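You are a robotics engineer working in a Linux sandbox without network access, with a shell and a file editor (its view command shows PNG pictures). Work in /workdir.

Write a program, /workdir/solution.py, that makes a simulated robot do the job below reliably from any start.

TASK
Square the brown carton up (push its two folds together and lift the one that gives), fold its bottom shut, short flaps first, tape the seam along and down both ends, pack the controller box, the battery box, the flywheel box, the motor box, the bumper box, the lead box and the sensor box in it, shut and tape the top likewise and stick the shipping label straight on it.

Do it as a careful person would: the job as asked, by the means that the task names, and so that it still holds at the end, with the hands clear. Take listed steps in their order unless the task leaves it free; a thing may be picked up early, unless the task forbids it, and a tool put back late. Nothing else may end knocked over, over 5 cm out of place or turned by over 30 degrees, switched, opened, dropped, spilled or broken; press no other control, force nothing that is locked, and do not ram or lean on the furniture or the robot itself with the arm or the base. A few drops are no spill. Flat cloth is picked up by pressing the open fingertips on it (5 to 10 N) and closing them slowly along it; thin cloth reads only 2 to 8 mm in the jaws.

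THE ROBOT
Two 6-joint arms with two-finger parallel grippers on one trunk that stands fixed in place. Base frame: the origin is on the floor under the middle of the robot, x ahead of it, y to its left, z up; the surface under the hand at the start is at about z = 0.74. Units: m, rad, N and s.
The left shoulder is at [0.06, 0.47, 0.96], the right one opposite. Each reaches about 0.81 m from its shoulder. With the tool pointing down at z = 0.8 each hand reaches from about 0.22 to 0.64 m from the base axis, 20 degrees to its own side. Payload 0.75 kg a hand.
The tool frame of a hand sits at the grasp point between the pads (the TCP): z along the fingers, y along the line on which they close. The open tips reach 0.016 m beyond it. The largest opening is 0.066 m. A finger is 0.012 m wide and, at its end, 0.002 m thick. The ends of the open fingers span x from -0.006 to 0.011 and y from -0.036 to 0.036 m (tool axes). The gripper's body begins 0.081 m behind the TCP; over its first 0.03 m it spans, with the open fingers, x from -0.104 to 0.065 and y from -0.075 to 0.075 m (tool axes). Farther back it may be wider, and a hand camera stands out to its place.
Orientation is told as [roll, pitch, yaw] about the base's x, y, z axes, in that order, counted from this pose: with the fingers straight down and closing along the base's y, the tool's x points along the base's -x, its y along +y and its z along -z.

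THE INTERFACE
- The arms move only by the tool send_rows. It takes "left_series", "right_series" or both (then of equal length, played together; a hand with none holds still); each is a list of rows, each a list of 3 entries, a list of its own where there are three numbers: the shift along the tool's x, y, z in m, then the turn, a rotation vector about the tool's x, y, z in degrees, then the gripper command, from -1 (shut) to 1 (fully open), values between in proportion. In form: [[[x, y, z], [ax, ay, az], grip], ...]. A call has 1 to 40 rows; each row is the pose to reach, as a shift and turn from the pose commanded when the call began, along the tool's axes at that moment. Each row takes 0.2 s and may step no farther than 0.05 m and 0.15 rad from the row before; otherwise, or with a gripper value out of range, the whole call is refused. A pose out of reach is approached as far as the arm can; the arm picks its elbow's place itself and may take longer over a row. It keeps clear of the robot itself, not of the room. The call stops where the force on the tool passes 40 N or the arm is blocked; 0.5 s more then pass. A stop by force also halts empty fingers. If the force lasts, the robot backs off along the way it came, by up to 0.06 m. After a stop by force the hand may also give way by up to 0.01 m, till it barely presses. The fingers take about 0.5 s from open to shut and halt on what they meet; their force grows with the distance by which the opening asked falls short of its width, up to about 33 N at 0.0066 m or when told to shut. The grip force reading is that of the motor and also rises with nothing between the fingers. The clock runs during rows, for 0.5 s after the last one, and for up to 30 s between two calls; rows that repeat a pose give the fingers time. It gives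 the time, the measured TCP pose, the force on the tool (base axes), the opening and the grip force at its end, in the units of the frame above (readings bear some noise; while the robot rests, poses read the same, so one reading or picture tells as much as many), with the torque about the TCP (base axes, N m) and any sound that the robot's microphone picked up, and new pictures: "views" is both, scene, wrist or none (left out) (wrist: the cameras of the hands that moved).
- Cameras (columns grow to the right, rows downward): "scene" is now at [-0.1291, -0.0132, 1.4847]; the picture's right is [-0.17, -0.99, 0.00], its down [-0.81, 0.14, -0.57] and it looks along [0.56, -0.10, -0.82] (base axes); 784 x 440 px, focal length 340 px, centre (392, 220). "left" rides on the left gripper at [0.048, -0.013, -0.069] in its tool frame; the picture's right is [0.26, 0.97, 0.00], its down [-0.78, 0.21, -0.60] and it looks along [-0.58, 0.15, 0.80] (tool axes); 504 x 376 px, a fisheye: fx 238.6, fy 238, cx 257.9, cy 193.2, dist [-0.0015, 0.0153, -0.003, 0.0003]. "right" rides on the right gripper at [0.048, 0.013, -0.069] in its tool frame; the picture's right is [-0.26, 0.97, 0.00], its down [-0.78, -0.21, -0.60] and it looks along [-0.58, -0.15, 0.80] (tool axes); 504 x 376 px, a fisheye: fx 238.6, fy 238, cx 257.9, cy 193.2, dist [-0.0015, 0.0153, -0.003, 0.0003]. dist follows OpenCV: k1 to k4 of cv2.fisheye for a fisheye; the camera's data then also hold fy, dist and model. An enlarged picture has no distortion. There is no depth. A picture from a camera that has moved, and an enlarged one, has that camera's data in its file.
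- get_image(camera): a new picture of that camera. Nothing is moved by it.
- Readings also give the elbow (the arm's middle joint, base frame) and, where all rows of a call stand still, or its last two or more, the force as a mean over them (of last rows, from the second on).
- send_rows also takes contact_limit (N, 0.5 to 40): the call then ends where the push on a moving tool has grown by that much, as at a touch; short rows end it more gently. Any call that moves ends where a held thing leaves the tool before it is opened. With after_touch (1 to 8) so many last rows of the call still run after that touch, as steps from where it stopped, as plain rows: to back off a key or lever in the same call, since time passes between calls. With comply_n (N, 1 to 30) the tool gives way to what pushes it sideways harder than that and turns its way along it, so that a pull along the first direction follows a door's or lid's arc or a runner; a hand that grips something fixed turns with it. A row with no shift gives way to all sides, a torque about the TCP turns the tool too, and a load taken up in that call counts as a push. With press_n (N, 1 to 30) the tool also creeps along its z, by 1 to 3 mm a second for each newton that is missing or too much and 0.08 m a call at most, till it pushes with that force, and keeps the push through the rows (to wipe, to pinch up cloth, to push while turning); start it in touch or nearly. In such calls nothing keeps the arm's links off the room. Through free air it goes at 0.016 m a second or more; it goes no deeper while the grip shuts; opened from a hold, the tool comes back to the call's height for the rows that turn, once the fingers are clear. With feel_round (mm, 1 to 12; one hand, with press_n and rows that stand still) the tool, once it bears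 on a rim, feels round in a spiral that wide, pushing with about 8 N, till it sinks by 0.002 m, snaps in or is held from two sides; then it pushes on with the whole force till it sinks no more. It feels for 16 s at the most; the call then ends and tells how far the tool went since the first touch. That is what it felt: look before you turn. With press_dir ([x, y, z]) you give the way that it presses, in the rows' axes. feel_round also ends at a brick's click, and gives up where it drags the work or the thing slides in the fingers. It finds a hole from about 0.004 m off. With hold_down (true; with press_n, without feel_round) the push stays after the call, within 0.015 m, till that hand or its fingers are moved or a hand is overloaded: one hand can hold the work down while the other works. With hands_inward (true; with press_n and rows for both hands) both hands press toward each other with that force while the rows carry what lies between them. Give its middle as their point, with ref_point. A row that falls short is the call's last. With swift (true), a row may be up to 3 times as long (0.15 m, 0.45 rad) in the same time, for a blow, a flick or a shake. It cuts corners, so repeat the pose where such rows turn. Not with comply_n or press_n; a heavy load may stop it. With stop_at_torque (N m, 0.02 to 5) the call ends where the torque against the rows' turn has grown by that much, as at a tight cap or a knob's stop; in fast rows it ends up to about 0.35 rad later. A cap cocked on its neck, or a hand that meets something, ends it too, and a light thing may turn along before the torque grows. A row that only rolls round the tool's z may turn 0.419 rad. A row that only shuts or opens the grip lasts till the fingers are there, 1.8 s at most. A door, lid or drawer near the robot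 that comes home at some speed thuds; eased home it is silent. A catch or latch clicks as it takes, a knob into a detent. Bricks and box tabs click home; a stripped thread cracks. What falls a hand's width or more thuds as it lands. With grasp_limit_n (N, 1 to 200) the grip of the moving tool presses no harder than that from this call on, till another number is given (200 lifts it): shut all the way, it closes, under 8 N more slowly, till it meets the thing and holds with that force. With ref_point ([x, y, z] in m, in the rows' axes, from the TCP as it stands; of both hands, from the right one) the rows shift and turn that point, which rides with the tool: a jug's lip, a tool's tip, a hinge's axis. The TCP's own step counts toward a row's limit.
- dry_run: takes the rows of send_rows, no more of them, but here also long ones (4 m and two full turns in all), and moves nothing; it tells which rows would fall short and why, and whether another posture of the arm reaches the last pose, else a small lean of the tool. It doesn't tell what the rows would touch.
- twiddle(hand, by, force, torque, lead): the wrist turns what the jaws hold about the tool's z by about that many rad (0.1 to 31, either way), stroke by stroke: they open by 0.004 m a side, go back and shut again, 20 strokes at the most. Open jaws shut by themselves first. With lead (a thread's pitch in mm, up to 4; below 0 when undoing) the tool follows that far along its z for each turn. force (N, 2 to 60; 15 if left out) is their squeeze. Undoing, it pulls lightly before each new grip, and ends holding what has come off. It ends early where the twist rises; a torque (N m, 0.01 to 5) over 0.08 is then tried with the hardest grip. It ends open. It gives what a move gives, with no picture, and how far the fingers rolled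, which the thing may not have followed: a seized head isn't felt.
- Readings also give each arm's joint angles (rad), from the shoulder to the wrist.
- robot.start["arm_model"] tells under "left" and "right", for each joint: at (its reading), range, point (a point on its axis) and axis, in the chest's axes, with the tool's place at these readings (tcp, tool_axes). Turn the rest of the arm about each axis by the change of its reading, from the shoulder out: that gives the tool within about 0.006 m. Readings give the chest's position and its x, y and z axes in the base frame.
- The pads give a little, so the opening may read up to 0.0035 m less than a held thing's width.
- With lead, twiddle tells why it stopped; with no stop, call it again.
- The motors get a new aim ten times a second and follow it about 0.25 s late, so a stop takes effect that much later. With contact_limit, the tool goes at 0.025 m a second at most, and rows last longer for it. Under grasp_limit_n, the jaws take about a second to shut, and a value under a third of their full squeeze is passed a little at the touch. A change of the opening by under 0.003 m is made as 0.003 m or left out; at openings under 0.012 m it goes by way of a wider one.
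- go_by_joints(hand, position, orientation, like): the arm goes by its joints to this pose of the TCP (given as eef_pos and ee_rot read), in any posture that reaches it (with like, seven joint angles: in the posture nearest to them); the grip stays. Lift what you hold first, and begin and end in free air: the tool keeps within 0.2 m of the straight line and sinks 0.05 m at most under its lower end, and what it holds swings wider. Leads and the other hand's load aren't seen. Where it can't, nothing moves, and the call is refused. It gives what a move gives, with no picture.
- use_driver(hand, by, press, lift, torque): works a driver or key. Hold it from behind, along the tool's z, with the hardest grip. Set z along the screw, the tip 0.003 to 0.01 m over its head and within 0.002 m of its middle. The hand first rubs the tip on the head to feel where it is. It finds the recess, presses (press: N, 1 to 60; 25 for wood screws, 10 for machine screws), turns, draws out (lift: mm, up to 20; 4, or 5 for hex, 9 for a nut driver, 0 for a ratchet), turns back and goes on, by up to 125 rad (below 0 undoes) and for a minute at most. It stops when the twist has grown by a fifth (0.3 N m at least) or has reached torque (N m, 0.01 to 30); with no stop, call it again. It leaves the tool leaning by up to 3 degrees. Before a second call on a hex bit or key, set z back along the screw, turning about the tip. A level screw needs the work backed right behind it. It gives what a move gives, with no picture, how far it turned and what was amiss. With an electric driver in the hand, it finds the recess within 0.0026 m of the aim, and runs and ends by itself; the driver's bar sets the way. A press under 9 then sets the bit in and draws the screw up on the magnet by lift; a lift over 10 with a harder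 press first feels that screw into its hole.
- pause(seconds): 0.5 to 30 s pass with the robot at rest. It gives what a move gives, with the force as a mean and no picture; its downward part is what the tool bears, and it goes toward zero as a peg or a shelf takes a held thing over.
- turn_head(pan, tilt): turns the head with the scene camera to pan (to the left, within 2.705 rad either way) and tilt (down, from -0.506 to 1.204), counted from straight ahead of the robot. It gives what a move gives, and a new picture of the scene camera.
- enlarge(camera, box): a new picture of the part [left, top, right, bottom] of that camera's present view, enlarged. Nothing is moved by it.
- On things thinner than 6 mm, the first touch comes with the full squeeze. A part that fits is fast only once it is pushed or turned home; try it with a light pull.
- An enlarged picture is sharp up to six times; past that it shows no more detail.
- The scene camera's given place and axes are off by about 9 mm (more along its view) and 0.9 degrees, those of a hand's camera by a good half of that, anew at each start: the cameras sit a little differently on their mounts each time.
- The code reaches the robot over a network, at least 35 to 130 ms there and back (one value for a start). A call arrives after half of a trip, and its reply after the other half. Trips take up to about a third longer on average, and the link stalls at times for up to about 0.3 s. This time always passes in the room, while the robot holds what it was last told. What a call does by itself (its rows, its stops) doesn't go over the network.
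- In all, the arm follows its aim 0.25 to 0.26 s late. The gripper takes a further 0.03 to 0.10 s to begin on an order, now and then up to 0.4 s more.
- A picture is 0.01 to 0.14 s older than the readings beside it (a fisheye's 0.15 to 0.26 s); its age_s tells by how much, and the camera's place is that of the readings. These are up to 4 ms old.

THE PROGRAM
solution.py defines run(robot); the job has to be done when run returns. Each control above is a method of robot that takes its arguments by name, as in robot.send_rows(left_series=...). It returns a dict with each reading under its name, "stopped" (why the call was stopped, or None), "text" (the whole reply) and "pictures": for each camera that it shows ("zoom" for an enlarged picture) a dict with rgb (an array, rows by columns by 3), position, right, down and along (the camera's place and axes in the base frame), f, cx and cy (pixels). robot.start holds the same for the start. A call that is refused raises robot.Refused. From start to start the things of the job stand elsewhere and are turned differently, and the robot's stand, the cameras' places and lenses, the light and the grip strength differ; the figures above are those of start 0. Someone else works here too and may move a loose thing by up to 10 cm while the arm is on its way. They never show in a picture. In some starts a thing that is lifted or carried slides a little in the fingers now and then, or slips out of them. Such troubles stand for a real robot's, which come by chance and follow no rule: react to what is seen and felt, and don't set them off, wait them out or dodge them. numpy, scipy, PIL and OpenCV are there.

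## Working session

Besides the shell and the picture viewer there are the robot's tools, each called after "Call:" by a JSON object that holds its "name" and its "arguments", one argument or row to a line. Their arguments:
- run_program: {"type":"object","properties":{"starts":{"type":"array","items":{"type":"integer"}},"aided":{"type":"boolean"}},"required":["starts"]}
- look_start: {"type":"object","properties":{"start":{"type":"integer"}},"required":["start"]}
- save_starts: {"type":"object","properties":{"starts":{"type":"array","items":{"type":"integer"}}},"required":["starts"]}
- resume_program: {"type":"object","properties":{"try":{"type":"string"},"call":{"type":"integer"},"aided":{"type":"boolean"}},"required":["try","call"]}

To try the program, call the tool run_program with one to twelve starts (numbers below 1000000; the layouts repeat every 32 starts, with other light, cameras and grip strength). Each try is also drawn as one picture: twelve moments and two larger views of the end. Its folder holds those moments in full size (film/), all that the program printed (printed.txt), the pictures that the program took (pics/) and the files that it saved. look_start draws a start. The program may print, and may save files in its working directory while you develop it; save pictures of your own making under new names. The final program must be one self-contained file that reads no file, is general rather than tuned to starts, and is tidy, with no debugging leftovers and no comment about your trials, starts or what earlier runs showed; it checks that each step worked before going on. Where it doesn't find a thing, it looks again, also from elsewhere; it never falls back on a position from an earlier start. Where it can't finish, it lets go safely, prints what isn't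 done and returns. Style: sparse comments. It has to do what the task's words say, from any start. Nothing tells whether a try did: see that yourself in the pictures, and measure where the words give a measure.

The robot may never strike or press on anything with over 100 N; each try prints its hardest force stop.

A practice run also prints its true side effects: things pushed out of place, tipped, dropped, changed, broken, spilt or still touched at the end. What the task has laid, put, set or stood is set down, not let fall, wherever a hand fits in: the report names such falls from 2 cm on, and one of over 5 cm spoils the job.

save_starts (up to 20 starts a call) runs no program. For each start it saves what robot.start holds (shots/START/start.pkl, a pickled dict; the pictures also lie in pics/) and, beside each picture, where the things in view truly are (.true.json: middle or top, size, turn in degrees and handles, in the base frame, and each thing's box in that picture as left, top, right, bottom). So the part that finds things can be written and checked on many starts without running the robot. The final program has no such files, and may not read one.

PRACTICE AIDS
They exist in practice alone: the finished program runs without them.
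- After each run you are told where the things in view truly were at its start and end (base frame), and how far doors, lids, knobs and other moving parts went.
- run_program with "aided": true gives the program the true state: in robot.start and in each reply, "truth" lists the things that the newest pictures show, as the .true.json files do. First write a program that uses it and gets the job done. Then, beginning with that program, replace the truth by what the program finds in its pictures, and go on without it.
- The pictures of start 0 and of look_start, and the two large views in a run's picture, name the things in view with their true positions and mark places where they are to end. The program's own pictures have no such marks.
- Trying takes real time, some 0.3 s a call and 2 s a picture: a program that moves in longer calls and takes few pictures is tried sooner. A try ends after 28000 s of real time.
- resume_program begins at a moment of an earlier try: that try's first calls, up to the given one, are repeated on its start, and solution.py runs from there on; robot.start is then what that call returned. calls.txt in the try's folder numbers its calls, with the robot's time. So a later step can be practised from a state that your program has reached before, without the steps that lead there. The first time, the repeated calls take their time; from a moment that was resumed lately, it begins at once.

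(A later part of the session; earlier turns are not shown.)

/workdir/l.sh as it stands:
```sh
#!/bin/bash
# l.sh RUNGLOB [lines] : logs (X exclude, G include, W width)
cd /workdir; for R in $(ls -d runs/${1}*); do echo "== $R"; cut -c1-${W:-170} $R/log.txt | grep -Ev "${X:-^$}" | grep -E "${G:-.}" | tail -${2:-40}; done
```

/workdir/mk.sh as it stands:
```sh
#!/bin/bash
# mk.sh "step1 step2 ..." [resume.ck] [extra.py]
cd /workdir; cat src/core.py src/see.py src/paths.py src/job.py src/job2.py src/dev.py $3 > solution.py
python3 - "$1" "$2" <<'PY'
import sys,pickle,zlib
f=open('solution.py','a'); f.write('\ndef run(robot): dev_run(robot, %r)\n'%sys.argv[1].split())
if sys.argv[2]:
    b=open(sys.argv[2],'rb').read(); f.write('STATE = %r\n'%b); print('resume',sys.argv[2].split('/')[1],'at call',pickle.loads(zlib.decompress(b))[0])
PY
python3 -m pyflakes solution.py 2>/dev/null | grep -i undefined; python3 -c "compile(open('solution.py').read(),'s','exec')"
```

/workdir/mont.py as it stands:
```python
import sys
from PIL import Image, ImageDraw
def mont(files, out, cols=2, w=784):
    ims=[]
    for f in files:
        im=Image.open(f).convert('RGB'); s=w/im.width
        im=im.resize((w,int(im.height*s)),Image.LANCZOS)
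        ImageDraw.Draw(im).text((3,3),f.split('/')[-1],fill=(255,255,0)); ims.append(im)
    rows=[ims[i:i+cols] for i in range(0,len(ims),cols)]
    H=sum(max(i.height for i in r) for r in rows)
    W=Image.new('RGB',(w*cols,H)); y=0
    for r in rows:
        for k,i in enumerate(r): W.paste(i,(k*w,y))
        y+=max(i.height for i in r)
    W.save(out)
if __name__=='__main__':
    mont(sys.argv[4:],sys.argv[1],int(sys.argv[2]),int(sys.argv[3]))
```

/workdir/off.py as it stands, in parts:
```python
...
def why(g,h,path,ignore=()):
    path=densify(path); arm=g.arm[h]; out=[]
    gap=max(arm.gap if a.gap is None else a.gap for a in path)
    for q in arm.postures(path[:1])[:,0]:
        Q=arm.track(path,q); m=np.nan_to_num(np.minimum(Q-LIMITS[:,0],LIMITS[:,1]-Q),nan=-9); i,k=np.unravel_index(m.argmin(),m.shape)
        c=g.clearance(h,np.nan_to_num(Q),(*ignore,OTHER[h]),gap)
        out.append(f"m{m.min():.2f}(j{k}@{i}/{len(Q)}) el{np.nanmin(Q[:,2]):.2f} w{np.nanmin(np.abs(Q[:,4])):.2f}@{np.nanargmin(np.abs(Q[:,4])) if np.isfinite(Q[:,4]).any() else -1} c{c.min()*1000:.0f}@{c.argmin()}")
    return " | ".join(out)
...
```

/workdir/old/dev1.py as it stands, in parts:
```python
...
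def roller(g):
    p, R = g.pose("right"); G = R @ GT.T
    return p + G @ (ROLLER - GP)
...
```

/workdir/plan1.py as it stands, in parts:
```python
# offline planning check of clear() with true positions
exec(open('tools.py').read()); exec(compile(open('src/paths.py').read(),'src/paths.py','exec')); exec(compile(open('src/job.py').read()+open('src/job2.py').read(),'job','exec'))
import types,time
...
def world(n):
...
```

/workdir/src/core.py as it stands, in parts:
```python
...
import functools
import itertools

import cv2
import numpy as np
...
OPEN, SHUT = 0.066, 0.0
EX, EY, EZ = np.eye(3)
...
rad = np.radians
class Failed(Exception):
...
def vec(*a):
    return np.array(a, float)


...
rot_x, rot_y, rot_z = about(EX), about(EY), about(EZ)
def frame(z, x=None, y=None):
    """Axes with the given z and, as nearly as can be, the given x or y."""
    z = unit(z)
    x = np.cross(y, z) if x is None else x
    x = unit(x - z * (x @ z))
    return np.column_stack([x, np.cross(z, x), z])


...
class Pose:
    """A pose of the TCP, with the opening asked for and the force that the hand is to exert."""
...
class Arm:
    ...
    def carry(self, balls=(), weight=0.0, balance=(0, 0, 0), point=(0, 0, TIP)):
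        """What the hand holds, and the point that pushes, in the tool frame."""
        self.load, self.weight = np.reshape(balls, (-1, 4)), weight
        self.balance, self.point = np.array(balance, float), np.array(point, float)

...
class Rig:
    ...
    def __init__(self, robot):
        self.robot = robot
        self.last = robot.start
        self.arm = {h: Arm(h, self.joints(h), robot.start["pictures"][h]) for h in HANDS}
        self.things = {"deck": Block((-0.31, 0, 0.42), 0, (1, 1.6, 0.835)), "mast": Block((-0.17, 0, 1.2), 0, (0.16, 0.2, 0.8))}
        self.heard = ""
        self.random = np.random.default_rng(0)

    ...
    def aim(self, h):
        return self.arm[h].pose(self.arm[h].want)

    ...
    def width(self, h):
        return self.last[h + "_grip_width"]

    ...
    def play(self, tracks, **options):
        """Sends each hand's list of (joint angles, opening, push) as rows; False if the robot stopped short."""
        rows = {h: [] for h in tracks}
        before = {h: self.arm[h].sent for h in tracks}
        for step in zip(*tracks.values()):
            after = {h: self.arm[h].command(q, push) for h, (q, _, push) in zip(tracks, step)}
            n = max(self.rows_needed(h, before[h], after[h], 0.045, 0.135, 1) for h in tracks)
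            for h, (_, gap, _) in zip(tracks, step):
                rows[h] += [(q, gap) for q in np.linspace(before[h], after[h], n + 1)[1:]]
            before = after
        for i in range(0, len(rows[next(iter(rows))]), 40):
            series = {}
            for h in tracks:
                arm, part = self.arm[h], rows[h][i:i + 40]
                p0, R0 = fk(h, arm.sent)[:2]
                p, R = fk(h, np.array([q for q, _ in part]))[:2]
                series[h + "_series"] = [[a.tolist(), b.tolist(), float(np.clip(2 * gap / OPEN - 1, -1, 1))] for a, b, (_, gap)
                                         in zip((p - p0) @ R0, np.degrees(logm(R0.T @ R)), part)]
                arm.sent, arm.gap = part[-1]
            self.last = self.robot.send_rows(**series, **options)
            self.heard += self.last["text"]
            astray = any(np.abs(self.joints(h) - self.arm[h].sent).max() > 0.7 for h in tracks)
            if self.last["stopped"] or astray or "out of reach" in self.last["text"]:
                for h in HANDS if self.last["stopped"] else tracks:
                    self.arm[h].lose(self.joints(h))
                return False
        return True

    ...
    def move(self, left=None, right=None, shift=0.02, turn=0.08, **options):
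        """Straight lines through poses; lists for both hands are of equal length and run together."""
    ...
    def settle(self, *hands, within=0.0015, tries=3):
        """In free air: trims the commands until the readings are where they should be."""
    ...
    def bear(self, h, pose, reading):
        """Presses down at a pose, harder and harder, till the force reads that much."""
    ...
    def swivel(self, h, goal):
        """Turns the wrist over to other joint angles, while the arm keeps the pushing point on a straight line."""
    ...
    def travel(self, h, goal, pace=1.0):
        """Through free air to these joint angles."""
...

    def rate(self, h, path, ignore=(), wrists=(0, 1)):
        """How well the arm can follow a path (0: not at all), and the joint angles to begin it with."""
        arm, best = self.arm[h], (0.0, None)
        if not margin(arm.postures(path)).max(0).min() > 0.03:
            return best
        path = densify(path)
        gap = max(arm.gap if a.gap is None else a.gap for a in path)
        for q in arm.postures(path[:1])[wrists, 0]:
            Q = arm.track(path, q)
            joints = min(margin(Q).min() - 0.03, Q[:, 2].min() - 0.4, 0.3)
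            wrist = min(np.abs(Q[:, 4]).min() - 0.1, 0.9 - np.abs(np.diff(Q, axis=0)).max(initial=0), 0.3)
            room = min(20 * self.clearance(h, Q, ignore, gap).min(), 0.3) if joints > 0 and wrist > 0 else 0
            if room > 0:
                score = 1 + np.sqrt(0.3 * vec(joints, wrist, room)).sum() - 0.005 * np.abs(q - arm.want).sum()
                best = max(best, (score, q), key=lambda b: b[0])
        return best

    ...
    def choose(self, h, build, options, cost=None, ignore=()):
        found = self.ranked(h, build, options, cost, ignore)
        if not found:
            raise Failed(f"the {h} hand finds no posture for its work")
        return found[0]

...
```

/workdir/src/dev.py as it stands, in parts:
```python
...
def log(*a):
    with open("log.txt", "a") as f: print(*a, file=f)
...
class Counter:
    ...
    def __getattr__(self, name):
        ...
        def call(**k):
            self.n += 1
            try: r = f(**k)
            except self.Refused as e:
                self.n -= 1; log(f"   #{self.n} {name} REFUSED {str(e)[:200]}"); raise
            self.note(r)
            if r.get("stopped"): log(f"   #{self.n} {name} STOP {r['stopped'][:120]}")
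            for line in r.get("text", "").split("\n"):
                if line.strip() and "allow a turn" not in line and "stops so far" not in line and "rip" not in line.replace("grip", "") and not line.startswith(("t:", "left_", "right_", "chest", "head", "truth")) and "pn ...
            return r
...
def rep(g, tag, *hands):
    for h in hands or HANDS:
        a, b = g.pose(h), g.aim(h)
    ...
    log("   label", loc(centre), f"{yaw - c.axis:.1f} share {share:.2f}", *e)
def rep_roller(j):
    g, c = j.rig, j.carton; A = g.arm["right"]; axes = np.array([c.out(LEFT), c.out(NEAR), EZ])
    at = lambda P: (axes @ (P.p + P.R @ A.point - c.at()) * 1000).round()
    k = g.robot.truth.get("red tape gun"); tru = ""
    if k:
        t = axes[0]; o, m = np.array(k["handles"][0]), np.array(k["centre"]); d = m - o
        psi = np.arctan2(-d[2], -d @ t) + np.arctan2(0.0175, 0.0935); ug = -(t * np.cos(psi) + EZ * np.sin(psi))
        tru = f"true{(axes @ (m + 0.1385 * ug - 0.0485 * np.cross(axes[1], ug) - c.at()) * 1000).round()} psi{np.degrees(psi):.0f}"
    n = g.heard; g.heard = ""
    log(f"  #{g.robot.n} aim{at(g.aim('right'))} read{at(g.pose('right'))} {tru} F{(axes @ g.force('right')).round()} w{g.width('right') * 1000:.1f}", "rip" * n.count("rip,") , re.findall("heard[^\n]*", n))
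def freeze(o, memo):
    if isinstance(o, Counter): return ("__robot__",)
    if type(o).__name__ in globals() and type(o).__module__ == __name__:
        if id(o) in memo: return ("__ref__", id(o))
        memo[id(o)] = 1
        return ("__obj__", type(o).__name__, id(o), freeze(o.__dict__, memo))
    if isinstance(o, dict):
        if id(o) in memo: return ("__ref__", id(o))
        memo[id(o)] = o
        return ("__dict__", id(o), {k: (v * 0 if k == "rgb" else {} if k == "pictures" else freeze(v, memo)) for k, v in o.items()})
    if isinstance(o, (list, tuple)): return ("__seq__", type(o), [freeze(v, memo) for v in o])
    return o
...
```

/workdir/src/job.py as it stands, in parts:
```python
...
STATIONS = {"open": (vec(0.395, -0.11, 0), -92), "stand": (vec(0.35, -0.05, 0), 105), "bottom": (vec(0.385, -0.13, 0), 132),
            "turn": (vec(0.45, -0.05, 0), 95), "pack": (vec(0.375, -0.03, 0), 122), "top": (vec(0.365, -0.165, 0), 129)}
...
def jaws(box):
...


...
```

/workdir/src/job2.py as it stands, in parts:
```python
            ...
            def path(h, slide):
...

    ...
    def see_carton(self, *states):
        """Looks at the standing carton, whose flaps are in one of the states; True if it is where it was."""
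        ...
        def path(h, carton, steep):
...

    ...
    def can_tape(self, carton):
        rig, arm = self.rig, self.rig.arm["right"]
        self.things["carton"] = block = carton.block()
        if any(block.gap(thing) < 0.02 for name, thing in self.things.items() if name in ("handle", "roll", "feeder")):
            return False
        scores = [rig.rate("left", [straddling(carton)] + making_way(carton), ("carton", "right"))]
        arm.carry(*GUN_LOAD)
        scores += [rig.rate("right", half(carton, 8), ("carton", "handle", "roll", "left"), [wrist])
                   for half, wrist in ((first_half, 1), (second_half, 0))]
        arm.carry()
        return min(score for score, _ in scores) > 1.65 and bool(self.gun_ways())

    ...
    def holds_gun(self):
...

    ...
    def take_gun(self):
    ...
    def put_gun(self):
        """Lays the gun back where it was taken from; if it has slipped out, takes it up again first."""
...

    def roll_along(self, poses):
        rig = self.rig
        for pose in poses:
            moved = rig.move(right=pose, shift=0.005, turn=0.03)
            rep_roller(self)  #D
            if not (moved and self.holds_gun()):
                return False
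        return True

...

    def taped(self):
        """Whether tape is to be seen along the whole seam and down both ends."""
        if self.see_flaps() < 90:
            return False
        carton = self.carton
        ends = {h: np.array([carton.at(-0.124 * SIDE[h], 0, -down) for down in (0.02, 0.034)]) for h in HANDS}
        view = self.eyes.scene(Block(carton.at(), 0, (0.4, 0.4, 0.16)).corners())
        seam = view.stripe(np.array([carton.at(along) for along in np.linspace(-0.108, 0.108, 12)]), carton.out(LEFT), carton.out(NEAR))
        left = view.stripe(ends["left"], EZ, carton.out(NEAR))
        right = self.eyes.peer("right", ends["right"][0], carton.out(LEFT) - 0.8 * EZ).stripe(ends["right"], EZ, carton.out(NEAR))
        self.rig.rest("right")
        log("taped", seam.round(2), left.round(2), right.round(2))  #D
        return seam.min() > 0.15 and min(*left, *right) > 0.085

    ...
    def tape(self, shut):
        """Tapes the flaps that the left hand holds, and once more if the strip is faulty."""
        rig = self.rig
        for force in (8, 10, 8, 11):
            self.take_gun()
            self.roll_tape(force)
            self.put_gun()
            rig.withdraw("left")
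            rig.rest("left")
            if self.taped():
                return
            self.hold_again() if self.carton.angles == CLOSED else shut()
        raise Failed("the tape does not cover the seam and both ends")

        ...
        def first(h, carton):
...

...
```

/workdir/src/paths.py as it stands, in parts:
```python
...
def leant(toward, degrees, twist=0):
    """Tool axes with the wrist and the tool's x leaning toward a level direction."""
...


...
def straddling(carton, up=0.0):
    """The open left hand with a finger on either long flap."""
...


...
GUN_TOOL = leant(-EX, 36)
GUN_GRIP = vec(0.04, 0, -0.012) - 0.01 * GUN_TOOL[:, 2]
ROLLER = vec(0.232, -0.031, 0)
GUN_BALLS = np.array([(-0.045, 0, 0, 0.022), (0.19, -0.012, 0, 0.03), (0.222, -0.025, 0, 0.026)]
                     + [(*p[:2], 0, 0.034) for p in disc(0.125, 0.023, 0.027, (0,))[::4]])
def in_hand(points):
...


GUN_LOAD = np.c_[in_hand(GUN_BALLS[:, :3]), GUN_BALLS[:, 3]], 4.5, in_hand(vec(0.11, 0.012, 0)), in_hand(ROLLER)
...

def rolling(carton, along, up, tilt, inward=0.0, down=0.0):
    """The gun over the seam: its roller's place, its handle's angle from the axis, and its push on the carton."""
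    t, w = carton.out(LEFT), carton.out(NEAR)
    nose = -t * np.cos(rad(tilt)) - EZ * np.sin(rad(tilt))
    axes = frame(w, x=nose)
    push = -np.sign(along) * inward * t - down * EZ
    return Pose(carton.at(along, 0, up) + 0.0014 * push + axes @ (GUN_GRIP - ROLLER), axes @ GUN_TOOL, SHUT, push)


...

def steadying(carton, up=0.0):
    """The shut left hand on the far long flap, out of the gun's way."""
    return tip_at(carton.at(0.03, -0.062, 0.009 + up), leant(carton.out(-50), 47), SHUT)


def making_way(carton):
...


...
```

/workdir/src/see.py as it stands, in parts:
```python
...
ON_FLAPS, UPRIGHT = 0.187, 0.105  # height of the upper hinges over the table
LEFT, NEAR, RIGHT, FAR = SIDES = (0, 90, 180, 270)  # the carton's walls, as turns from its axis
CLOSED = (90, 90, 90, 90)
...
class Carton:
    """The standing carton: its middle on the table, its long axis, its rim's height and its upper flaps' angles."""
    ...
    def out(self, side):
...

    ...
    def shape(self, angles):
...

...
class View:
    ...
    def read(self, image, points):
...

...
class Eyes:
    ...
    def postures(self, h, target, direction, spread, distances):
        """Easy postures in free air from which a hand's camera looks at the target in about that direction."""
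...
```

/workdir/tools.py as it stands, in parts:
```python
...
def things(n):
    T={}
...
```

```bash
cd /workdir && python3 mont.py pics/m.png 2 560 runs/091_start3/pics/240_zoom.png runs/091_start3/pics/276_zoom.png; grep -n "def find_gun" -A22 src/see.py; python3 - <<'E'
exec(open('off.py').read())
print(things(0)['red tape gun'])
print([(n,round(things(n)['red tape gun']['yaw']),np.round(things(n)['red tape gun']['handles'][0][:2],2).tolist()) for n in range(16) if 'red tape gun' in things(n)])
E
```

```text
277:    def find_gun(self):
278-        field = self.likeness(RED)
279-        fits = [self.fit(field, GUN, *self.search(field, GUN, vec(*spot[:2], TABLE), range(-60, 61, 5), 0.03, 0.006))
280-                for spot in self.blobs(field, 0.005, TABLE + 0.03)[:5]]
281-        return max(fits, key=lambda f: f[2], default=(None, 0.0, 0.0))
282-
283-    def find_label(self, near=None):
284-        """The label on its feeder: looked for where it was and at the dark feeder, and placed by its own edges."""
285-        dark, pale = self.likeness(None), np.clip((self.light - 0.4) / 0.4, 0, 1)
286-        guesses = [self.search(dark, FEEDER, vec(*spot[:2], TABLE), range(-130, -45, 6), 0.048, 0.008)
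287-                   for spot in self.blobs(dark, 0.016, TABLE + 0.04)[:5]] + ([near] if near else [])
288-        guesses = [self.search(pale, LABEL, centre, yaw + np.arange(-12, 13, 3), 0.018, 0.003) for centre, yaw in guesses]
289-        fits = [self.fit(pale, LABEL, *guess, reaches=(0.004, 0.003)) for guess in guesses]
290-        return max(fits, key=lambda f: f[2], default=(None, 0.0, 0.0))
291-
292-    def find_label_over(self, spot, axis, profile):
293-        """The label, of this shape from the side, on or over the carton."""
294-        pale = np.clip(1.4 - norm(cv2.GaussianBlur(self.hue, (0, 0), 1)) / 0.16, 0, 1)
295-        shape = [prism(profile, 0.038)]
296-        guess = self.search(pale, shape, spot, axis + np.arange(-28, 29, 4), 0.032, 0.004)
297-        return self.fit(pale, shape, *guess, reaches=(0.005, 0.003))
298-
299-    def stripe(self, points, along, across):Traceback (most recent call last):
  File "<stdin>", line 2, in <module>
KeyError: 'red tape gun'
```

View /workdir/pics/m.png

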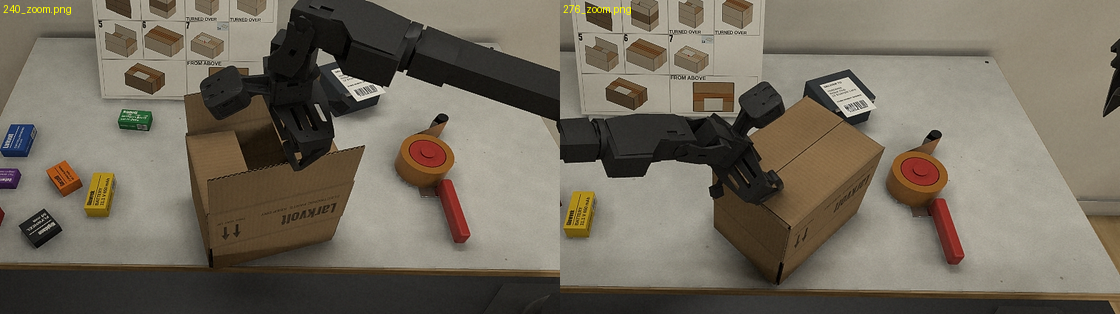

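```bash
cd /workdir && python3 - <<'E'
exec(open('off.py').read())
im=cv2.imread('runs/091_start3/pics/276_zoom.png'); h,w=im.shape[:2]
a=im[int(.36*h):int(.88*h),int(.54*w):int(.76*w)]
b=cv2.imread('runs/091_start3/pics/318_zoom.png'); 
a=cv2.resize(a,None,fx=480/a.shape[0],fy=480/a.shape[0],interpolation=cv2.INTER_CUBIC); b=cv2.resize(b,None,fx=480/b.shape[0],fy=480/b.shape[0])
cv2.imwrite('pics/m.png',np.hstack([a,b]))
print(things(3)['red tape gun'])
print([(n,round(things(n)['red tape gun']['yaw']),np.round(things(n)['red tape gun']['handles'][0][:2],2).tolist()) for n in range(16) if 'red tape gun' in things(n)])
E
grep -n "^GUN = " -A3 src/see.py
```

```text
40:GUN = [cuboid((-0.063, 0.065), (-0.011, 0.011), (0.014, 0.044)), disc(0.125, 0.023, 0.037, (0.055,))]
41-FEEDER = [cuboid((-0.06, 0.06), (-0.034, 0.075), (0, 0.072))]
42-LABEL = [cuboid((-0.038, 0.038), (-0.057, 0.057), (0.075,))]
43-ON_FLAPS, UPRIGHT = 0.187, 0.105  # height of the upper hinges over the tableTraceback (most recent call last):
  File "<stdin>", line 7, in <module>
KeyError: 'red tape gun'
```

View /workdir/pics/m.png

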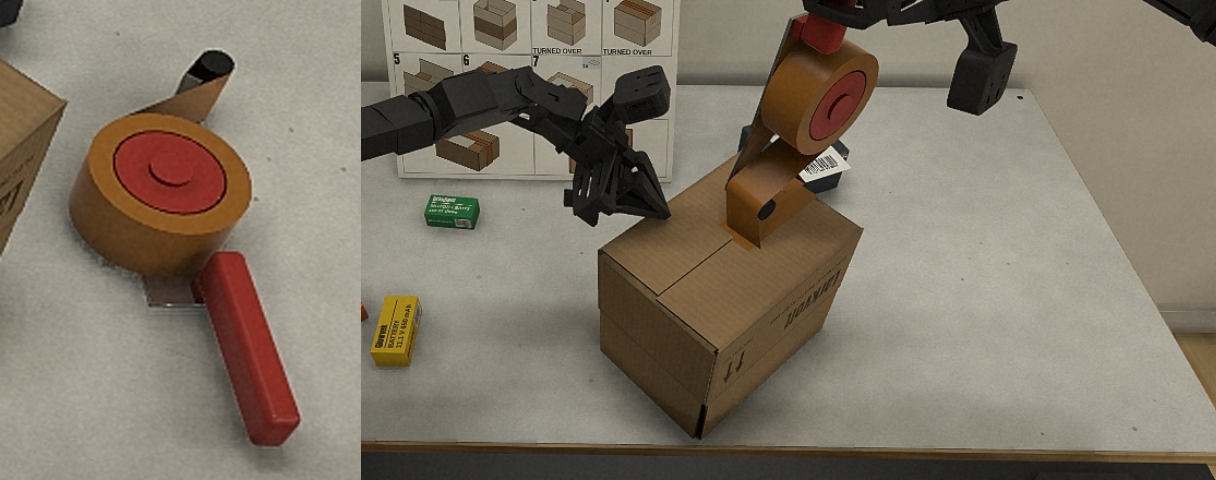

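```bash
cd /workdir && python3 - <<'E'
import re
p=open('src/paths.py').read()
a=p.index('def rolling('); b=p.index('def steadying(')
p=p[:a]+'''def rolling(carton, along, up, tilt, inward=0.0, down=0.0, twist=0.0):
    """The gun over the seam: its roller's place, its handle's angle from the axis, its push, and its twist in the jaws."""
    t, w = carton.out(LEFT), carton.out(NEAR)
    axes = frame(w, x=-t * np.cos(rad(tilt)) - EZ * np.sin(rad(tilt)))
    push = -np.sign(along) * inward * t - down * EZ
    return Pose(carton.at(along, 0, up) + 0.0014 * push + axes @ rot_z(-rad(twist)) @ (GUN_GRIP - ROLLER), axes @ GUN_TOOL, SHUT, push)


def tape_on(carton, slant):
    """To the right wall, up it, round the corner, and along the seam. The gun pushes as nearly lengthwise as the table allows."""
    wall = [(-0.138, up, min(180 - slant, 124 + 480 * (carton.rim + up))) for up in np.linspace(-0.05, -0.006, 5)]
    return ([(-0.17, 0.0, 140), (-0.162, *wall[0][1:])], wall, [(-0.146, 0.014, 145), (-0.134, 0.03, 125), (-0.1, 0.03, 114)],
            [(-0.1, 0.016, 114), (-0.02, 0.016, 116), (0.116, 0.016, 122), (0.1, 0.05, 122)])


def tape_off(slant):
    """With the wrist turned over: round the left corner, down the wall, and away till the tape is cut."""
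    return ([(0.1, 0.05, 60), (0.145, 0.03, slant + 15), (0.162, 0.008, slant + 4), (0.156, -0.012, slant)],
            [(0.138, up, slant) for up in np.linspace(-0.012, -0.052, 5)], [(0.16, -0.045, slant + 6), (0.18, 0.0, 45), (0.15, 0.1, 60)])


'''+p[b:]
p=p.replace("GUN_GRIP = vec(0.04, 0, -0.012)","GUN_GRIP = vec(0.047, 0, -0.012)")
open('src/paths.py','w').write(p)
E
cat > t1.py <<'E'
exec(open('off.py').read())
j=world(0); g=j.rig; arm=g.arm['right']
for k in list(g.things):
    if k not in('deck','mast','feeder'): del g.things[k]
for name,rim in (('bottom',ON_FLAPS),('top',UPRIGHT)):
  for d in ((0,0,0),(.026,.026,0),(0,0,-6),(0,0,6)):
    at,ax=STATIONS[name]; c=Carton(np.add(at,d[:2]),ax+d[2],rim,CLOSED); arm.carry(*GUN_LOAD); print(name,d)
    for s in (12,22) if d==(0,0,0) else (12,):
        P=[rolling(c,*k) for k in sum(tape_on(c,s),[])]; print('  on',s,why(g,'right',P).split('|')[1], round(g.rate('right',P,('left',),[1])[0],2))
    print('  off',[(s,round(g.rate('right',[rolling(c,*k) for k in sum(tape_off(s),[])],('left',),[0])[0],2)) for s in (6,11,16,21,26)])
    if d==(0,0,0):
        P=[rolling(c,*k) for k in tape_on(c,12)[3]]; print(np.degrees(arm.postures(P)[1]).round())
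        P=[rolling(c,*k) for k in tape_off(16)[0]]; print(np.degrees(arm.postures(P)[0]).round()[[0,3]])
E
python3 t1.py; grep -h "heard" -m2 runs/091_start3/calls.txt | head -3
```

```text
Traceback (most recent call last):
  File "/workdir/t1.py", line 7, in <module>
    at,ax=STATIONS[name]; c=Carton(np.add(at,d[:2]),ax+d[2],rim,CLOSED); arm.carry(*GUN_LOAD); print(name,d)
                                   ~~~~~~^^^^^^^^^^
ValueError: operands could not be broadcast together with shapes (3,) (2,) 
```

```bash
cd /workdir && sed -i 's/np.add(at,d\[:2\])/at[:2]+d[:2]/' t1.py && python3 t1.py
```

```text
bottom (0, 0, 0)
  on 12  m0.23(j1@5/32) el1.16 w0.52@29 c10@5 1.76
  on 22  m0.37(j1@4/30) el1.23 w0.52@27 c18@4 1.86
  off [(6, np.float64(1.73)), (11, np.float64(1.8)), (16, np.float64(1.84)), (21, np.float64(1.87)), (26, np.float64(1.87))]
[[   7.    5.   94. -125.  -53.  -46.]
 [  17.   -2.  103. -125.  -45.  -41.]
 [  35.   -7.  112. -125.  -30.  -28.]
 [  32.   -8.  106. -131.  -36.  -22.]]
[[  82.    9.   78.  -55.   66. -144.]
 [  99.   54.   48.  -80.   90. -155.]]
bottom (0.026, 0.026, 0)
  on 12  m0.16(j1@5/32) el1.00 w0.52@29 c-15@5 0.0
  off [(6, 0.0), (11, 0.0), (16, np.float64(1.67)), (21, np.float64(1.78)), (26, np.float64(1.84))]
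bottom (0, 0, -6)
  on 12  m0.36(j1@5/32) el1.43 w0.40@29 c34@5 1.87
  off [(6, 0.0), (11, 0.0), (16, 0.0), (21, 0.0), (26, 0.0)]
bottom (0, 0, 6)
  on 12  m0.06(j1@5/32) el0.80 w0.65@29 c-11@5 0.0
  off [(6, 0.0), (11, 0.0), (16, np.float64(1.71)), (21, np.float64(1.83)), (26, np.float64(1.87))]
top (0, 0, 0)
  on 12  m0.29(j1@7/30) el1.44 w0.41@27 c-0@3 0.0
  on 22  m0.38(j1@6/29) el1.48 w0.41@26 c-0@3 0.0
  off [(6, 0.0), (11, 0.0), (16, 0.0), (21, 0.0), (26, np.float64(1.84))]
[[   1.    2.  113. -112.  -47.  -67.]
 [  12.   -4.  122. -108.  -39.  -64.]
 [  33.   -8.  130.  -92.  -23.  -65.]
 [  30.  -11.  126. -108.  -27.  -49.]]
[[  84.    7.   98.  -63.   62. -125.]
 [ 100.   58.   57.  -79.   92. -142.]]
top (0.026, 0.026, 0)
  on 12  m0.24(j1@7/30) el1.34 w0.39@27 c-0@3 0.0
  off [(6, 0.0), (11, 0.0), (16, 0.0), (21, 0.0), (26, np.float64(1.84))]
top (0, 0, -6)
  on 12  m0.37(j4@8/30) el1.65 w0.27@27 c-0@3 0.0
  off [(6, 0.0), (11, 0.0), (16, 0.0), (21, 0.0), (26, np.float64(1.81))]
top (0, 0, 6)
  on 12  m0.18(j1@7/30) el1.21 w0.54@27 c-0@3 0.0
  off [(6, 0.0), (11, 0.0), (16, 0.0), (21, 0.0), (26, np.float64(1.69))]
```

```bash
cd /workdir && python3 - <<'E'
p=open('src/job2.py').read()
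a=p.index('    def roll_along('); b=p.index('    def taped(')
p=p[:a]+'''    def roll(self, along, up, tilt, inward=0.0, down=0.0):
        """Moves the roller. A push across the handle twists it in the jaws, which shows in their opening."""
        rig = self.rig
        self.gun_width = min(self.gun_width, rig.width("right"))
        twist = 0 if down else np.sign(along) * min(5000 * (rig.width("right") - self.gun_width), 15)
        moved = rig.move(right=rolling(self.carton, along, up, tilt, inward, down, twist), shift=0.005, turn=0.03)
        rep_roller(self, twist, inward)  #D
        if not (moved and self.holds_gun()):
            raise Failed("the tape gun has caught or slipped")

    def roll_wall(self, before, wall, after):
        """Leans on an end wall till the tape is heard to come off the roll, and goes along it a little harder."""
        for place in before:
            self.roll(*place)
        self.rig.settle("right", within=0.003, tries=2)
        for force in np.arange(0, 10, 1.5):
            self.roll(*wall[0], force)
            if "rip" in self.rig.heard:
                break
        for place in wall:
            self.roll(*place, force + 2)
        for place in after:
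            self.roll(*place)

    def roll_seam(self, force, first, middle, last, clear):
        """From the very edge to the other one; half way, the left hand makes room."""
        rig, along = self.rig, first[0]
        for _ in range(3):
            self.roll(along, *first[1:], down=force)
            pose = rig.pose("right")
            short = (pose.p + pose.R @ in_hand(ROLLER) - self.carton.at(-0.111)) @ self.carton.out(LEFT)
            if short < 0.004:
                break
            along -= short
        self.roll(*middle, down=force)
        rig.move(left=making_way(self.carton), shift=0.01)
        rig.bear("left", steadying(self.carton), 20)
        self.see_carton()
        self.roll(*last, down=force)
        self.roll(*clear)

    def gun_stroke(self, stroke, slants, ignore):
        (slant,), q = self.rig.choose("right", lambda slant: [rolling(self.carton, *k) for k in sum(stroke(self.carton, slant), [])],
                                      [(slant,) for slant in slants], lambda slant: 0.015 * slant, ("carton", "table", *ignore))
        log("slant", slant)  #D
        return stroke(self.carton, slant), q

    def roll_tape(self, force):
        """One strip up the right end, over the seam and down the left end, while the left hand holds the carton."""
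        rig = self.rig
        rig.bear("left", straddling(self.carton), 23)
        rep(rig, "hold", "left")  #D
        (*end, seam), q = self.gun_stroke(tape_on, (14, 24, 34, 44), ["left"])
        rig.travel("right", q, pace=0.7)
        self.roll_wall(*end)
        self.roll_seam(force, *seam)
        end, q = self.gun_stroke(tape_off, (14, 20, 26, 32, 38), [])
        if rig.swivel("right", q):
            self.roll_wall(*end)

'''+p[b:]
p=p.replace('''        scores += [rig.rate("right", half(carton, 8), ("carton", "handle", "roll", "left"), [wrist])
                   for half, wrist in ((first_half, 1), (second_half, 0))]''','''        scores += [rig.rate("right", [rolling(carton, *k) for k in sum(stroke(carton, 26), [])], ("carton", "handle", "roll", "left", "table"))
                   for stroke in (tape_on, tape_off)]''')
p=p.replace('''            self.roll_tape(force)
''','''            try:
                self.roll_tape(force)
            except Failed:
                log("  roll_tape", traceback.format_exc()[-200:])  #D
                rig.move(right=rig.aim("right").moved(0.04 * EZ))
''')
open('src/job2.py','w').write(p)
p=open('src/paths.py').read()
p=p.replace("def tape_off(slant):","def tape_off(carton, slant):").replace("124 + 480","123 + 480").replace("(0.116, 0.016, 122), (0.1, 0.05, 122)","(0.118, 0.016, 118), (0.1, 0.05, 120)")
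open('src/paths.py','w').write(p)
p=open('src/core.py').read()
p=p.replace('''        rows = {h: [] for h in tracks}
''','''        rows, self.heard = {h: [] for h in tracks}, []
''').replace('''self.heard += self.last["text"]''','''self.heard += re.findall(r"\\w+", self.last["text"])''').replace('self.heard = ""','self.heard = []').replace("import itertools\n","import itertools\nimport re\n")
p=p.replace("def rate(self, h, path, ignore=(), wrists=(0, 1)):","def rate(self, h, path, ignore=()):").replace("arm.postures(path[:1])[wrists, 0]","arm.postures(path[:1])[:, 0]")
open('src/core.py','w').write(p)
p=open('src/dev.py').read()
p=p.replace("def rep_roller(j):","def rep_roller(j, twist=0, force=0):")
a=p.index('    n = g.heard'); b=p.index('def freeze')
p=p[:a]+'''    log(f"  #{g.robot.n} f{force:.0f} tw{twist:.0f} read{at(g.pose('right'))} {tru} F{(axes @ g.force('right')).round()} w{g.width('right') * 1000:.1f}".replace(".]", "]").replace(". ", " "), *[w for w in g.heard if w in ("rip", "snap", "snip", "cut", "thud")])
'''+p[b:]
p=p.replace('''and "rip" not in line.replace("grip", "")''','''and "rip" not in line.replace("grip", "") and "snap" not in line''')
open('src/dev.py','w').write(p)
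E
./mk.sh "close_bottom tape_bottom" runs/091_start3/close_bottom.ck
```

```text
resume 091_start3 at call 238
```

Call:
{"name": "resume_program", "arguments": {
  "try": "091_start3",
  "call": 238,
  "aided": true
}}

```text
start 3: the program ran to its end; ended at 1250 s after 363 calls; force stops 0; side effects: sp carton back bottom is still touched; sp carton front bottom is still touched; picture: runs/092_start3/film.png
truly, at the start (base frame, m): brown carton middle [0.489, -0.05, 0.742], turned -92.0 degrees; controller box middle [0.505, 0.13, 0.752], turned -101.0 degrees; brown carton inside top [0.444, -0.049, 0.828], turned -92.0 degrees; battery box middle [0.381, 0.266, 0.756], turned 0.0 degrees; flywheel box middle [0.304, 0.369, 0.75], turned 136.0 degrees; motor box middle [0.312, 0.184, 0.759], turned 14.0 degrees; bumper box middle [0.422, 0.351, 0.754], turned 41.0 degrees; lead box middle [0.595, 0.228, 0.753], turned -96.0 degrees; sensor box middle [0.404, 0.164, 0.751], turned 42.0 degrees; shipping label middle [0.668, -0.286, 0.815], turned -66.0 degrees; brown carton front bottom flap middle [0.395, -0.048, 0.742], turned to 0.0 degrees (shut 90.0, open 0.0); brown carton left bottom flap middle [0.4, -0.013, 0.749], turned to 0.0 degrees (shut 90.0, open 0.0); brown carton back bottom flap middle [0.39, -0.217, 0.752], turned to 0.0 degrees (shut 90.0, open 0.0); brown carton right bottom flap middle [0.393, -0.253, 0.745], turned to -0.0 degrees (shut 90.0, open 0.0); brown carton left wall middle [0.49, -0.015, 0.749], turned to 2.0 degrees (shut 90.0, open 0.0); brown carton back wall middle [0.484, -0.22, 0.752], turned to 178.0 degrees (shut 90.0, open 0.0)
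truly, at the end (base frame, m): brown carton middle [0.331, -0.202, 0.876], turned -44.0 degrees; controller box middle [0.529, 0.48, 0.752], turned 0.0 degrees; brown carton inside top [0.391, -0.14, 0.921], turned -44.0 degrees; battery box middle [0.381, 0.266, 0.756], turned 0.0 degrees; flywheel box middle [0.304, 0.369, 0.75], turned 136.0 degrees; motor box middle [0.318, 0.479, 0.759], turned 91.0 degrees; bumper box middle [0.422, 0.351, 0.754], turned 41.0 degrees; lead box middle [0.595, 0.228, 0.753], turned -96.0 degrees; sensor box middle [0.422, 0.477, 0.751], turned 90.0 degrees; shipping label middle [0.668, -0.286, 0.815], turned -66.0 degrees; brown carton left bottom flap middle [0.336, -0.088, 0.921], turned to 93.4 degrees (shut 90.0, open 0.0); brown carton left wall middle [0.306, -0.057, 0.876], turned to 88.1 degrees (shut 90.0, open 0.0); brown carton front bottom flap middle [0.361, -0.171, 0.927], turned to 89.6 degrees (shut 90.0, open 0.0); brown carton back bottom flap middle [0.426, -0.112, 0.927], turned to 90.4 degrees (shut 90.0, open 0.0); brown carton back wall middle [0.456, -0.081, 0.876], turned to 91.9 degrees (shut 90.0, open 0.0); brown carton right bottom flap middle [0.451, -0.196, 0.92], turned to 94.2 degrees (shut 90.0, open 0.0)
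truly, parts that move: brown carton front bottom flap turns from 90 (shut) to 0 (open) degrees: 0 at the start, 0 to 90.4 on the way, 89.6 at the end; brown carton left bottom flap turns from 90 (shut) to 0 (open) degrees: 0 at the start, -2.8 to 154.4 on the way, 93.4 at the end; brown carton back bottom flap turns from 90 (shut) to 0 (open) degrees: 0 at the start, -0.2 to 90.4 on the way, 90.4 at the end; brown carton right bottom flap turns from 90 (shut) to 0 (open) degrees: -0 at the start, -1.5 to 154 on the way, 94.2 at the end; brown carton left wall turns from 90 (shut) to 0 (open) degrees: 2 at the start, 2 to 93.8 on the way, 88.1 at the end; brown carton back wall turns from 90 (shut) to 0 (open) degrees: 178 at the start, 45 to 178 on the way, 91.9 at the end; brown carton left top flap turns from 90 (shut) to 0 (open) degrees: 0 at the start, 0 to 0 on the way, 0 at the end; brown carton front top flap turns from 90 (shut) to 0 (open) degrees: 0 at the start, 0 to 0.2 on the way, 0.2 at the end
```

```bash
cd /workdir && X='gun share|drag|pinch' ./l.sh 092 500 | sed -n 2,66p | cut -c1-130; G='taped|FAIL|STOP|roll_tape|slant' ./l.sh 092 30
```

```text
gun #247 t=540 r tip[ 0.399 -0.422  0.751] e[ 2. -0. -1.] r[-0.  0. -0.] F[-4. -0.  4.] w22.1
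hold #253 t=546 l tip[ 0.344 -0.083  0.936] e[-0. -1.  2.] r[-0. -1. -1.] F[ 2. -4. 25.] w66.1
slant 24
  #256 f0 tw-0 read[-173    3   -3] true[-178    7   -1] psi139 F[ 4  3 -5] w22.0
  #257 f0 tw-0 read[-164    2  -51] true[-169    6  -50] psi155 F[ 5  3 -3] w22.0
  #260 f0 tw-0 read[-137   -1  -52] true[-142    6  -54] psi156 F[-5 -3 -6] w22.0
  #261 f2 tw-0 read[-134   -2  -53] true[-138    3  -52] psi157 F[-5 -4 -6] w22.0
  #262 f3 tw-0 read[-133   -2  -52] true[-138    5  -53] psi156 F[-9 -3 -6] w22.0
  #263 f4 tw-0 read[-134   -3  -52] true[-138    5  -53] psi156 F[-9 -2 -5] w22.0
  #264 f6 tw-0 read[-133   -3  -51] true[-138    6  -52] psi156 F[-10  -2  -5] w22.0
  #265 f8 tw-0 read[-132   -4  -49] true[-138    6  -53] psi155 F[-14  -3  -5] w22.0
  #266 f9 tw-0 read[-131   -3  -49] true[-138    7  -57] psi154 F[-14  -3  -5] w22.5
  #267 f11 tw-3 read[-121   -4  -44] true[-138    6  -71] psi147 F[-13  -2  -5] w24.5
  #268 f11 tw-13 read[-104   -2   -7] true[-137    7  -62] psi137 F[-10  -3  -6] w27.5
  #269 f11 tw-15 read[-99   2   8] true[-136   10  -49] psi135 F[-10  -2  -7] w28.3
  #270 f11 tw-15 read[-99   2  21] true[-135    9  -36] psi135 F[-7 -0 -7] w28.3
  #271 f11 tw-15 read[-98   3  32] true[-136    9  -27] psi135 F[-6 -1 -7] w28.3
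  #272 f0 tw-15 read[-117   -0   54] true[-146   11   20] psi133 F[ 0 -0 -6] w25.4
  #273 f0 tw-15 read[-91   0  56] true[-100    5   50] psi123 F[-2 -4 -4] w22.5
  #274 f0 tw-3 read[-91   2  30] true[-96   5  29] psi114 F[-3 -3 -3] w22.1
  #275 f0 tw0 read[-92  -2   6] true[-81   6  15] psi121 F[-1 -0  4] w22.9 rip
  #276 f0 tw0 read[-108   -1    3] true[-95   5  14] psi122 F[3 3 0] w23.0
  #277 f0 tw0 read[-13   1   2] true[ 1  6 15] psi124 F[-3 -4  2] w23.2 rip rip rip
   carton [ 0.392 -0.133] 135 (90, 90, 90, 90) share 0.73 err [ 6. -1.] 1 tilt None bb90 bw92 fb90 lb94 lw88 rb94 rw88
  #285 f0 tw0 read[113   4  -6] true[130   9  10] psi124 F[-4 -2  2] w23.2 rip rip rip snap
  #286 f0 tw6 read[88  1 39] true[89  7 40] psi121 F[ 0  0 -6] w21.8
slant 14
swivel [13. 16. 18. 21. 23. 26. 28. 30.]
  #288 f0 tw0 read[109   5  43] true[109   9  43] psi62 F[-2  2 -6] w21.8
  #289 f0 tw0 read[150   4  23] true[150  10  22] psi31 F[-5  3 -5] w21.8
  #290 f0 tw0 read[165   3  -1] true[166   8  -2] psi20 F[-6  4 -4] w21.8
  #291 f0 tw0 read[157   4 -20] true[157   9 -21] psi15 F[-1  0 -4] w21.8
  #294 f0 tw0 read[140  -1 -16] true[141   6 -15] psi15 F[ 8 -3 -5] w21.8
  #295 f2 tw0 read[140  -3 -14] true[142   5 -18] psi16 F[ 6 -1 -5] w22.0
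  #296 f3 tw1 read[136  -2 -12] true[142   7 -22] psi18 F[ 9 -3 -5] w22.5
  #297 f4 tw3 read[130  -3  -5] true[140   8 -26] psi22 F[ 9 -3 -6] w23.6 rip
  #298 f6 tw9 read[117  -3  11] true[141  10 -27] psi28 F[10 -3 -4] w25.6
  #299 f6 tw15 read[108  -3  17] true[141  12 -31] psi32 F[11 -4 -4] w27.4
  #300 f6 tw15 read[105  -3   9] true[141  13 -43] psi34 F[ 6 -0 -2] w27.7
  #301 f6 tw15 read[105  -3  -2] true[143  13 -56] psi34 F[ 7 -0 -2] w27.7
  #302 f6 tw15 read[105  -3 -11] true[143  13 -65] psi34 F[ 7 -0 -2] w27.7
  #303 f0 tw15 read[133  -2  -6] true[175  14 -55] psi39 F[ 0  1 -5] w27.7
  #304 f0 tw15 read[136  -1  21] true[187  12  -6] psi61 F[ 4 -4 -4] w27.0
  #305 f0 tw15 read[102  -3 110] true[138   6  97] psi71 F[ 1 -0 -6] w24.8 snap
   carton [ 0.392 -0.133] 135 (90, 90, 90, 90) share 0.87 err [6. 0.] 1 tilt None bb90 bw92 fb90 lb94 lw88 rb94 rw88
taped [0.03 0.5  0.47 0.48 0.49 0.5  0.51 0.5  0.5  0.48 0.49 0.47] [0.04 0.12] [0.01 0.01]
   carton [ 0.392 -0.132] 134 (90, 90, 90, 90) share 0.83 err [6. 1.] 0 tilt None bb90 bw92 fb90 lb94 lw88 rb94 rw88
gun #339 t=718 r tip[ 0.408 -0.419  0.75 ] e[ 1. -1. -2.] r[ 0.  0. -1.] F[-3. -1.  2.] w22.0
hold #344 t=723 l tip[ 0.343 -0.083  0.936] e[-0. -2.  2.] r[-1. -0. -0.] F[ 2. -3. 23.] w66.1
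slant 24
  #347 f0 tw-0 read[-173    3   -3] true[-177   10   -1] psi139 F[ 4  3 -5] w22.0
  #348 f0 tw-0 read[-163    1  -51] true[-168    9  -53] psi155 F[ 4  4 -3] w22.0
  #350 f0 tw-0 read[-137   -2  -54] true[-141    7  -52] psi157 F[-5 -3 -6] w22.0
  #351 f2 tw-0 read[-136   -2  -53] true[-140    7  -52] psi157 F[-6 -3 -6] w22.0
  #352 f3 tw-0 read[-136   -2  -52] true[-140    7  -54] psi156 F[-10  -2  -4] w22.0
  #353 f4 tw-0 read[-135   -3  -51] true[-139    8  -54] psi156 F[-12  -3  -6] w22.0
  #354 f6 tw-0 read[-134   -3  -51] true[-140    9  -55] psi155 F[-10  -1  -5] w22.0
  #355 f8 tw-0 read[-131   -2  -52] true[-140   10  -64] psi153 F[-13  -2  -6] w22.7
  #356 f9 tw-4 read[-121   -2  -43] true[-139   10  -77] psi145 F[-11  -3  -5] w24.1
  #357 f11 tw-11 read[-110   -1  -24] true[-139   10  -73] psi139 F[-11  -3  -7] w26.5
  #358 f11 tw-15 read[-102    0   -4] true[-139   11  -64] psi134 F[-12  -3  -6] w28.1
  #359 f11 tw-15 read[-102    0    8] true[-137   11  -53] psi134 F[-8  0 -7] w28.3
  #360 f11 tw-15 read[-101    2   20] true[-137   13  -41] psi134 F[-7  0 -6] w28.3
  #361 f11 tw-15 read[-101    2   31] true[-137   11  -31] psi134 F[-7  1 -7] w28.3
  #362 f0 tw-15 read[-119   -1   54] true[-144   15   19] psi134 F[-1 -0 -6] w24.7
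== runs/092_start3
slant 24
slant 14
taped [0.03 0.5  0.47 0.48 0.49 0.5  0.51 0.5  0.5  0.48 0.49 0.47] [0.04 0.12] [0.01 0.01]
slant 24
slant 14
taped [0.04 0.5  0.49 0.49 0.5  0.5  0.5  0.5  0.48 0.49 0.49 0.46] [0.03 0.11] [0.01 0.01]
slant 24
slant 14
taped [0.52 0.5  0.49 0.49 0.48 0.51 0.5  0.51 0.5  0.49 0.47 0.45] [0.02 0.11] [0.01 0.13]
slant 24
slant 14
taped [0.5  0.48 0.49 0.48 0.48 0.5  0.51 0.5  0.5  0.48 0.49 0.47] [0.03 0.12] [0.01 0.19]
FAIL #600 tape_bottom:1967>tape:1964 Failed('the tape does not cover the seam and both ends')
```

```bash
cd /workdir && cat > x1.py <<'E'

def exp(j):
    global GUN_GRIP, GUN_TOOL, GUN_LOAD
    rig = j.rig
    for x, z, lean in ((.047,-.012,36),(.04,-.012,36),(.03,-.012,36),(.04,-.019,28),(.04,-.019,15),(.04,-.004,42)):
        GUN_TOOL = leant(-EX, lean); GUN_GRIP = vec(x, 0, z) - 0.01 * GUN_TOOL[:, 2]
        GUN_LOAD = np.c_[in_hand(GUN_BALLS[:, :3]), GUN_BALLS[:, 3]], 4.5, in_hand(vec(0.11, 0.012, 0)), in_hand(ROLLER)
        j.take_gun()
        c = Carton((.52,-.47), 120, 0.0)
        _, q = rig.choose("right", lambda: [rolling(c,0,u,55) for u in (.08,.02)], [()], ignore=("table",))
        rig.travel("right", q, pace=.7); rig.move(right=rolling(c,0,.03,55), shift=.005)
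        out=[]
        for u in np.arange(.026,-.045,-.005):
            rig.move(right=rolling(c,0,u,55), shift=.0025)
            out.append((rig.force("right")[2], np.array(rig.last["right_ft_torque"])@c.out(NEAR)*100, rig.width("right")*1e4-217))
        log(x,z,lean,"grip",rig.last["right_gripper_force"]); log(np.array(out).T.round().astype(int))
        rig.move(right=rolling(c,0,.1,55)); rig.move(right=rolling(c,0,.1,75))
        j.put_gun()
E
./mk.sh "close_bottom exp" runs/091_start3/close_bottom.ck x1.py
```

```text
resume 091_start3 at call 238
```

Call:
{"name": "resume_program", "arguments": {
  "try": "091_start3",
  "call": 238
}}

```text
start 3: the program ran to its end; ended at 719 s after 127 calls; force stops 0; side effects: sp carton back bottom is still touched; sp carton front bottom is still touched; sp gun is still touched; picture: runs/093_start3/film.png
truly, at the start (base frame, m): brown carton middle [0.489, -0.05, 0.742], turned -92.0 degrees; controller box middle [0.505, 0.13, 0.752], turned -101.0 degrees; brown carton inside top [0.444, -0.049, 0.828], turned -92.0 degrees; battery box middle [0.381, 0.266, 0.756], turned 0.0 degrees; flywheel box middle [0.304, 0.369, 0.75], turned 136.0 degrees; motor box middle [0.312, 0.184, 0.759], turned 14.0 degrees; bumper box middle [0.422, 0.351, 0.754], turned 41.0 degrees; lead box middle [0.595, 0.228, 0.753], turned -96.0 degrees; sensor box middle [0.404, 0.164, 0.751], turned 42.0 degrees; shipping label middle [0.668, -0.286, 0.815], turned -66.0 degrees; brown carton front bottom flap middle [0.395, -0.048, 0.742], turned to 0.0 degrees (shut 90.0, open 0.0); brown carton left bottom flap middle [0.4, -0.013, 0.749], turned to 0.0 degrees (shut 90.0, open 0.0); brown carton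 back bottom flap middle [0.39, -0.217, 0.752], turned to 0.0 degrees (shut 90.0, open 0.0); brown carton right bottom flap middle [0.393, -0.253, 0.745], turned to -0.0 degrees (shut 90.0, open 0.0); brown carton left wall middle [0.49, -0.015, 0.749], turned to 2.0 degrees (shut 90.0, open 0.0); brown carton back wall middle [0.484, -0.22, 0.752], turned to 178.0 degrees (shut 90.0, open 0.0)
truly, at the end (base frame, m): brown carton middle [0.323, -0.196, 0.876], turned -46.0 degrees; controller box middle [0.529, 0.48, 0.752], turned 0.0 degrees; brown carton inside top [0.385, -0.135, 0.921], turned -46.0 degrees; battery box middle [0.381, 0.266, 0.756], turned 0.0 degrees; flywheel box middle [0.304, 0.369, 0.75], turned 136.0 degrees; motor box middle [0.318, 0.479, 0.759], turned 91.0 degrees; bumper box middle [0.422, 0.351, 0.754], turned 41.0 degrees; lead box middle [0.595, 0.228, 0.753], turned -96.0 degrees; sensor box middle [0.422, 0.477, 0.751], turned 90.0 degrees; shipping label middle [0.668, -0.286, 0.815], turned -66.0 degrees; brown carton left bottom flap middle [0.331, -0.082, 0.92], turned to 93.8 degrees (shut 90.0, open 0.0); brown carton left wall middle [0.302, -0.05, 0.876], turned to 87.7 degrees (shut 90.0, open 0.0); brown carton front bottom flap middle [0.353, -0.165, 0.927], turned to 90.4 degrees (shut 90.0, open 0.0); brown carton back bottom flap middle [0.42, -0.109, 0.927], turned to 90.4 degrees (shut 90.0, open 0.0); red tape gun middle [0.513, -0.433, 0.975], turned -33.0 degrees; brown carton back wall middle [0.451, -0.079, 0.876], turned to 92.3 degrees (shut 90.0, open 0.0)
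truly, parts that move: brown carton front bottom flap turns from 90 (shut) to 0 (open) degrees: 0 at the start, 0 to 90.4 on the way, 90.4 at the end; brown carton left bottom flap turns from 90 (shut) to 0 (open) degrees: 0 at the start, 0 to 93.9 on the way, 93.8 at the end; brown carton back bottom flap turns from 90 (shut) to 0 (open) degrees: 0 at the start, 0 to 90.4 on the way, 90.4 at the end; brown carton right bottom flap turns from 90 (shut) to 0 (open) degrees: -0 at the start, -0 to 93.7 on the way, 93.6 at the end; brown carton left wall turns from 90 (shut) to 0 (open) degrees: 2 at the start, 2 to 87.9 on the way, 87.7 at the end; brown carton back wall turns from 90 (shut) to 0 (open) degrees: 178 at the start, 92.1 to 178 on the way, 92.3 at the end; brown carton left top flap turns from 90 (shut) to 0 (open) degrees: 0 at the start, 0 to 0 on the way, 0 at the end
```

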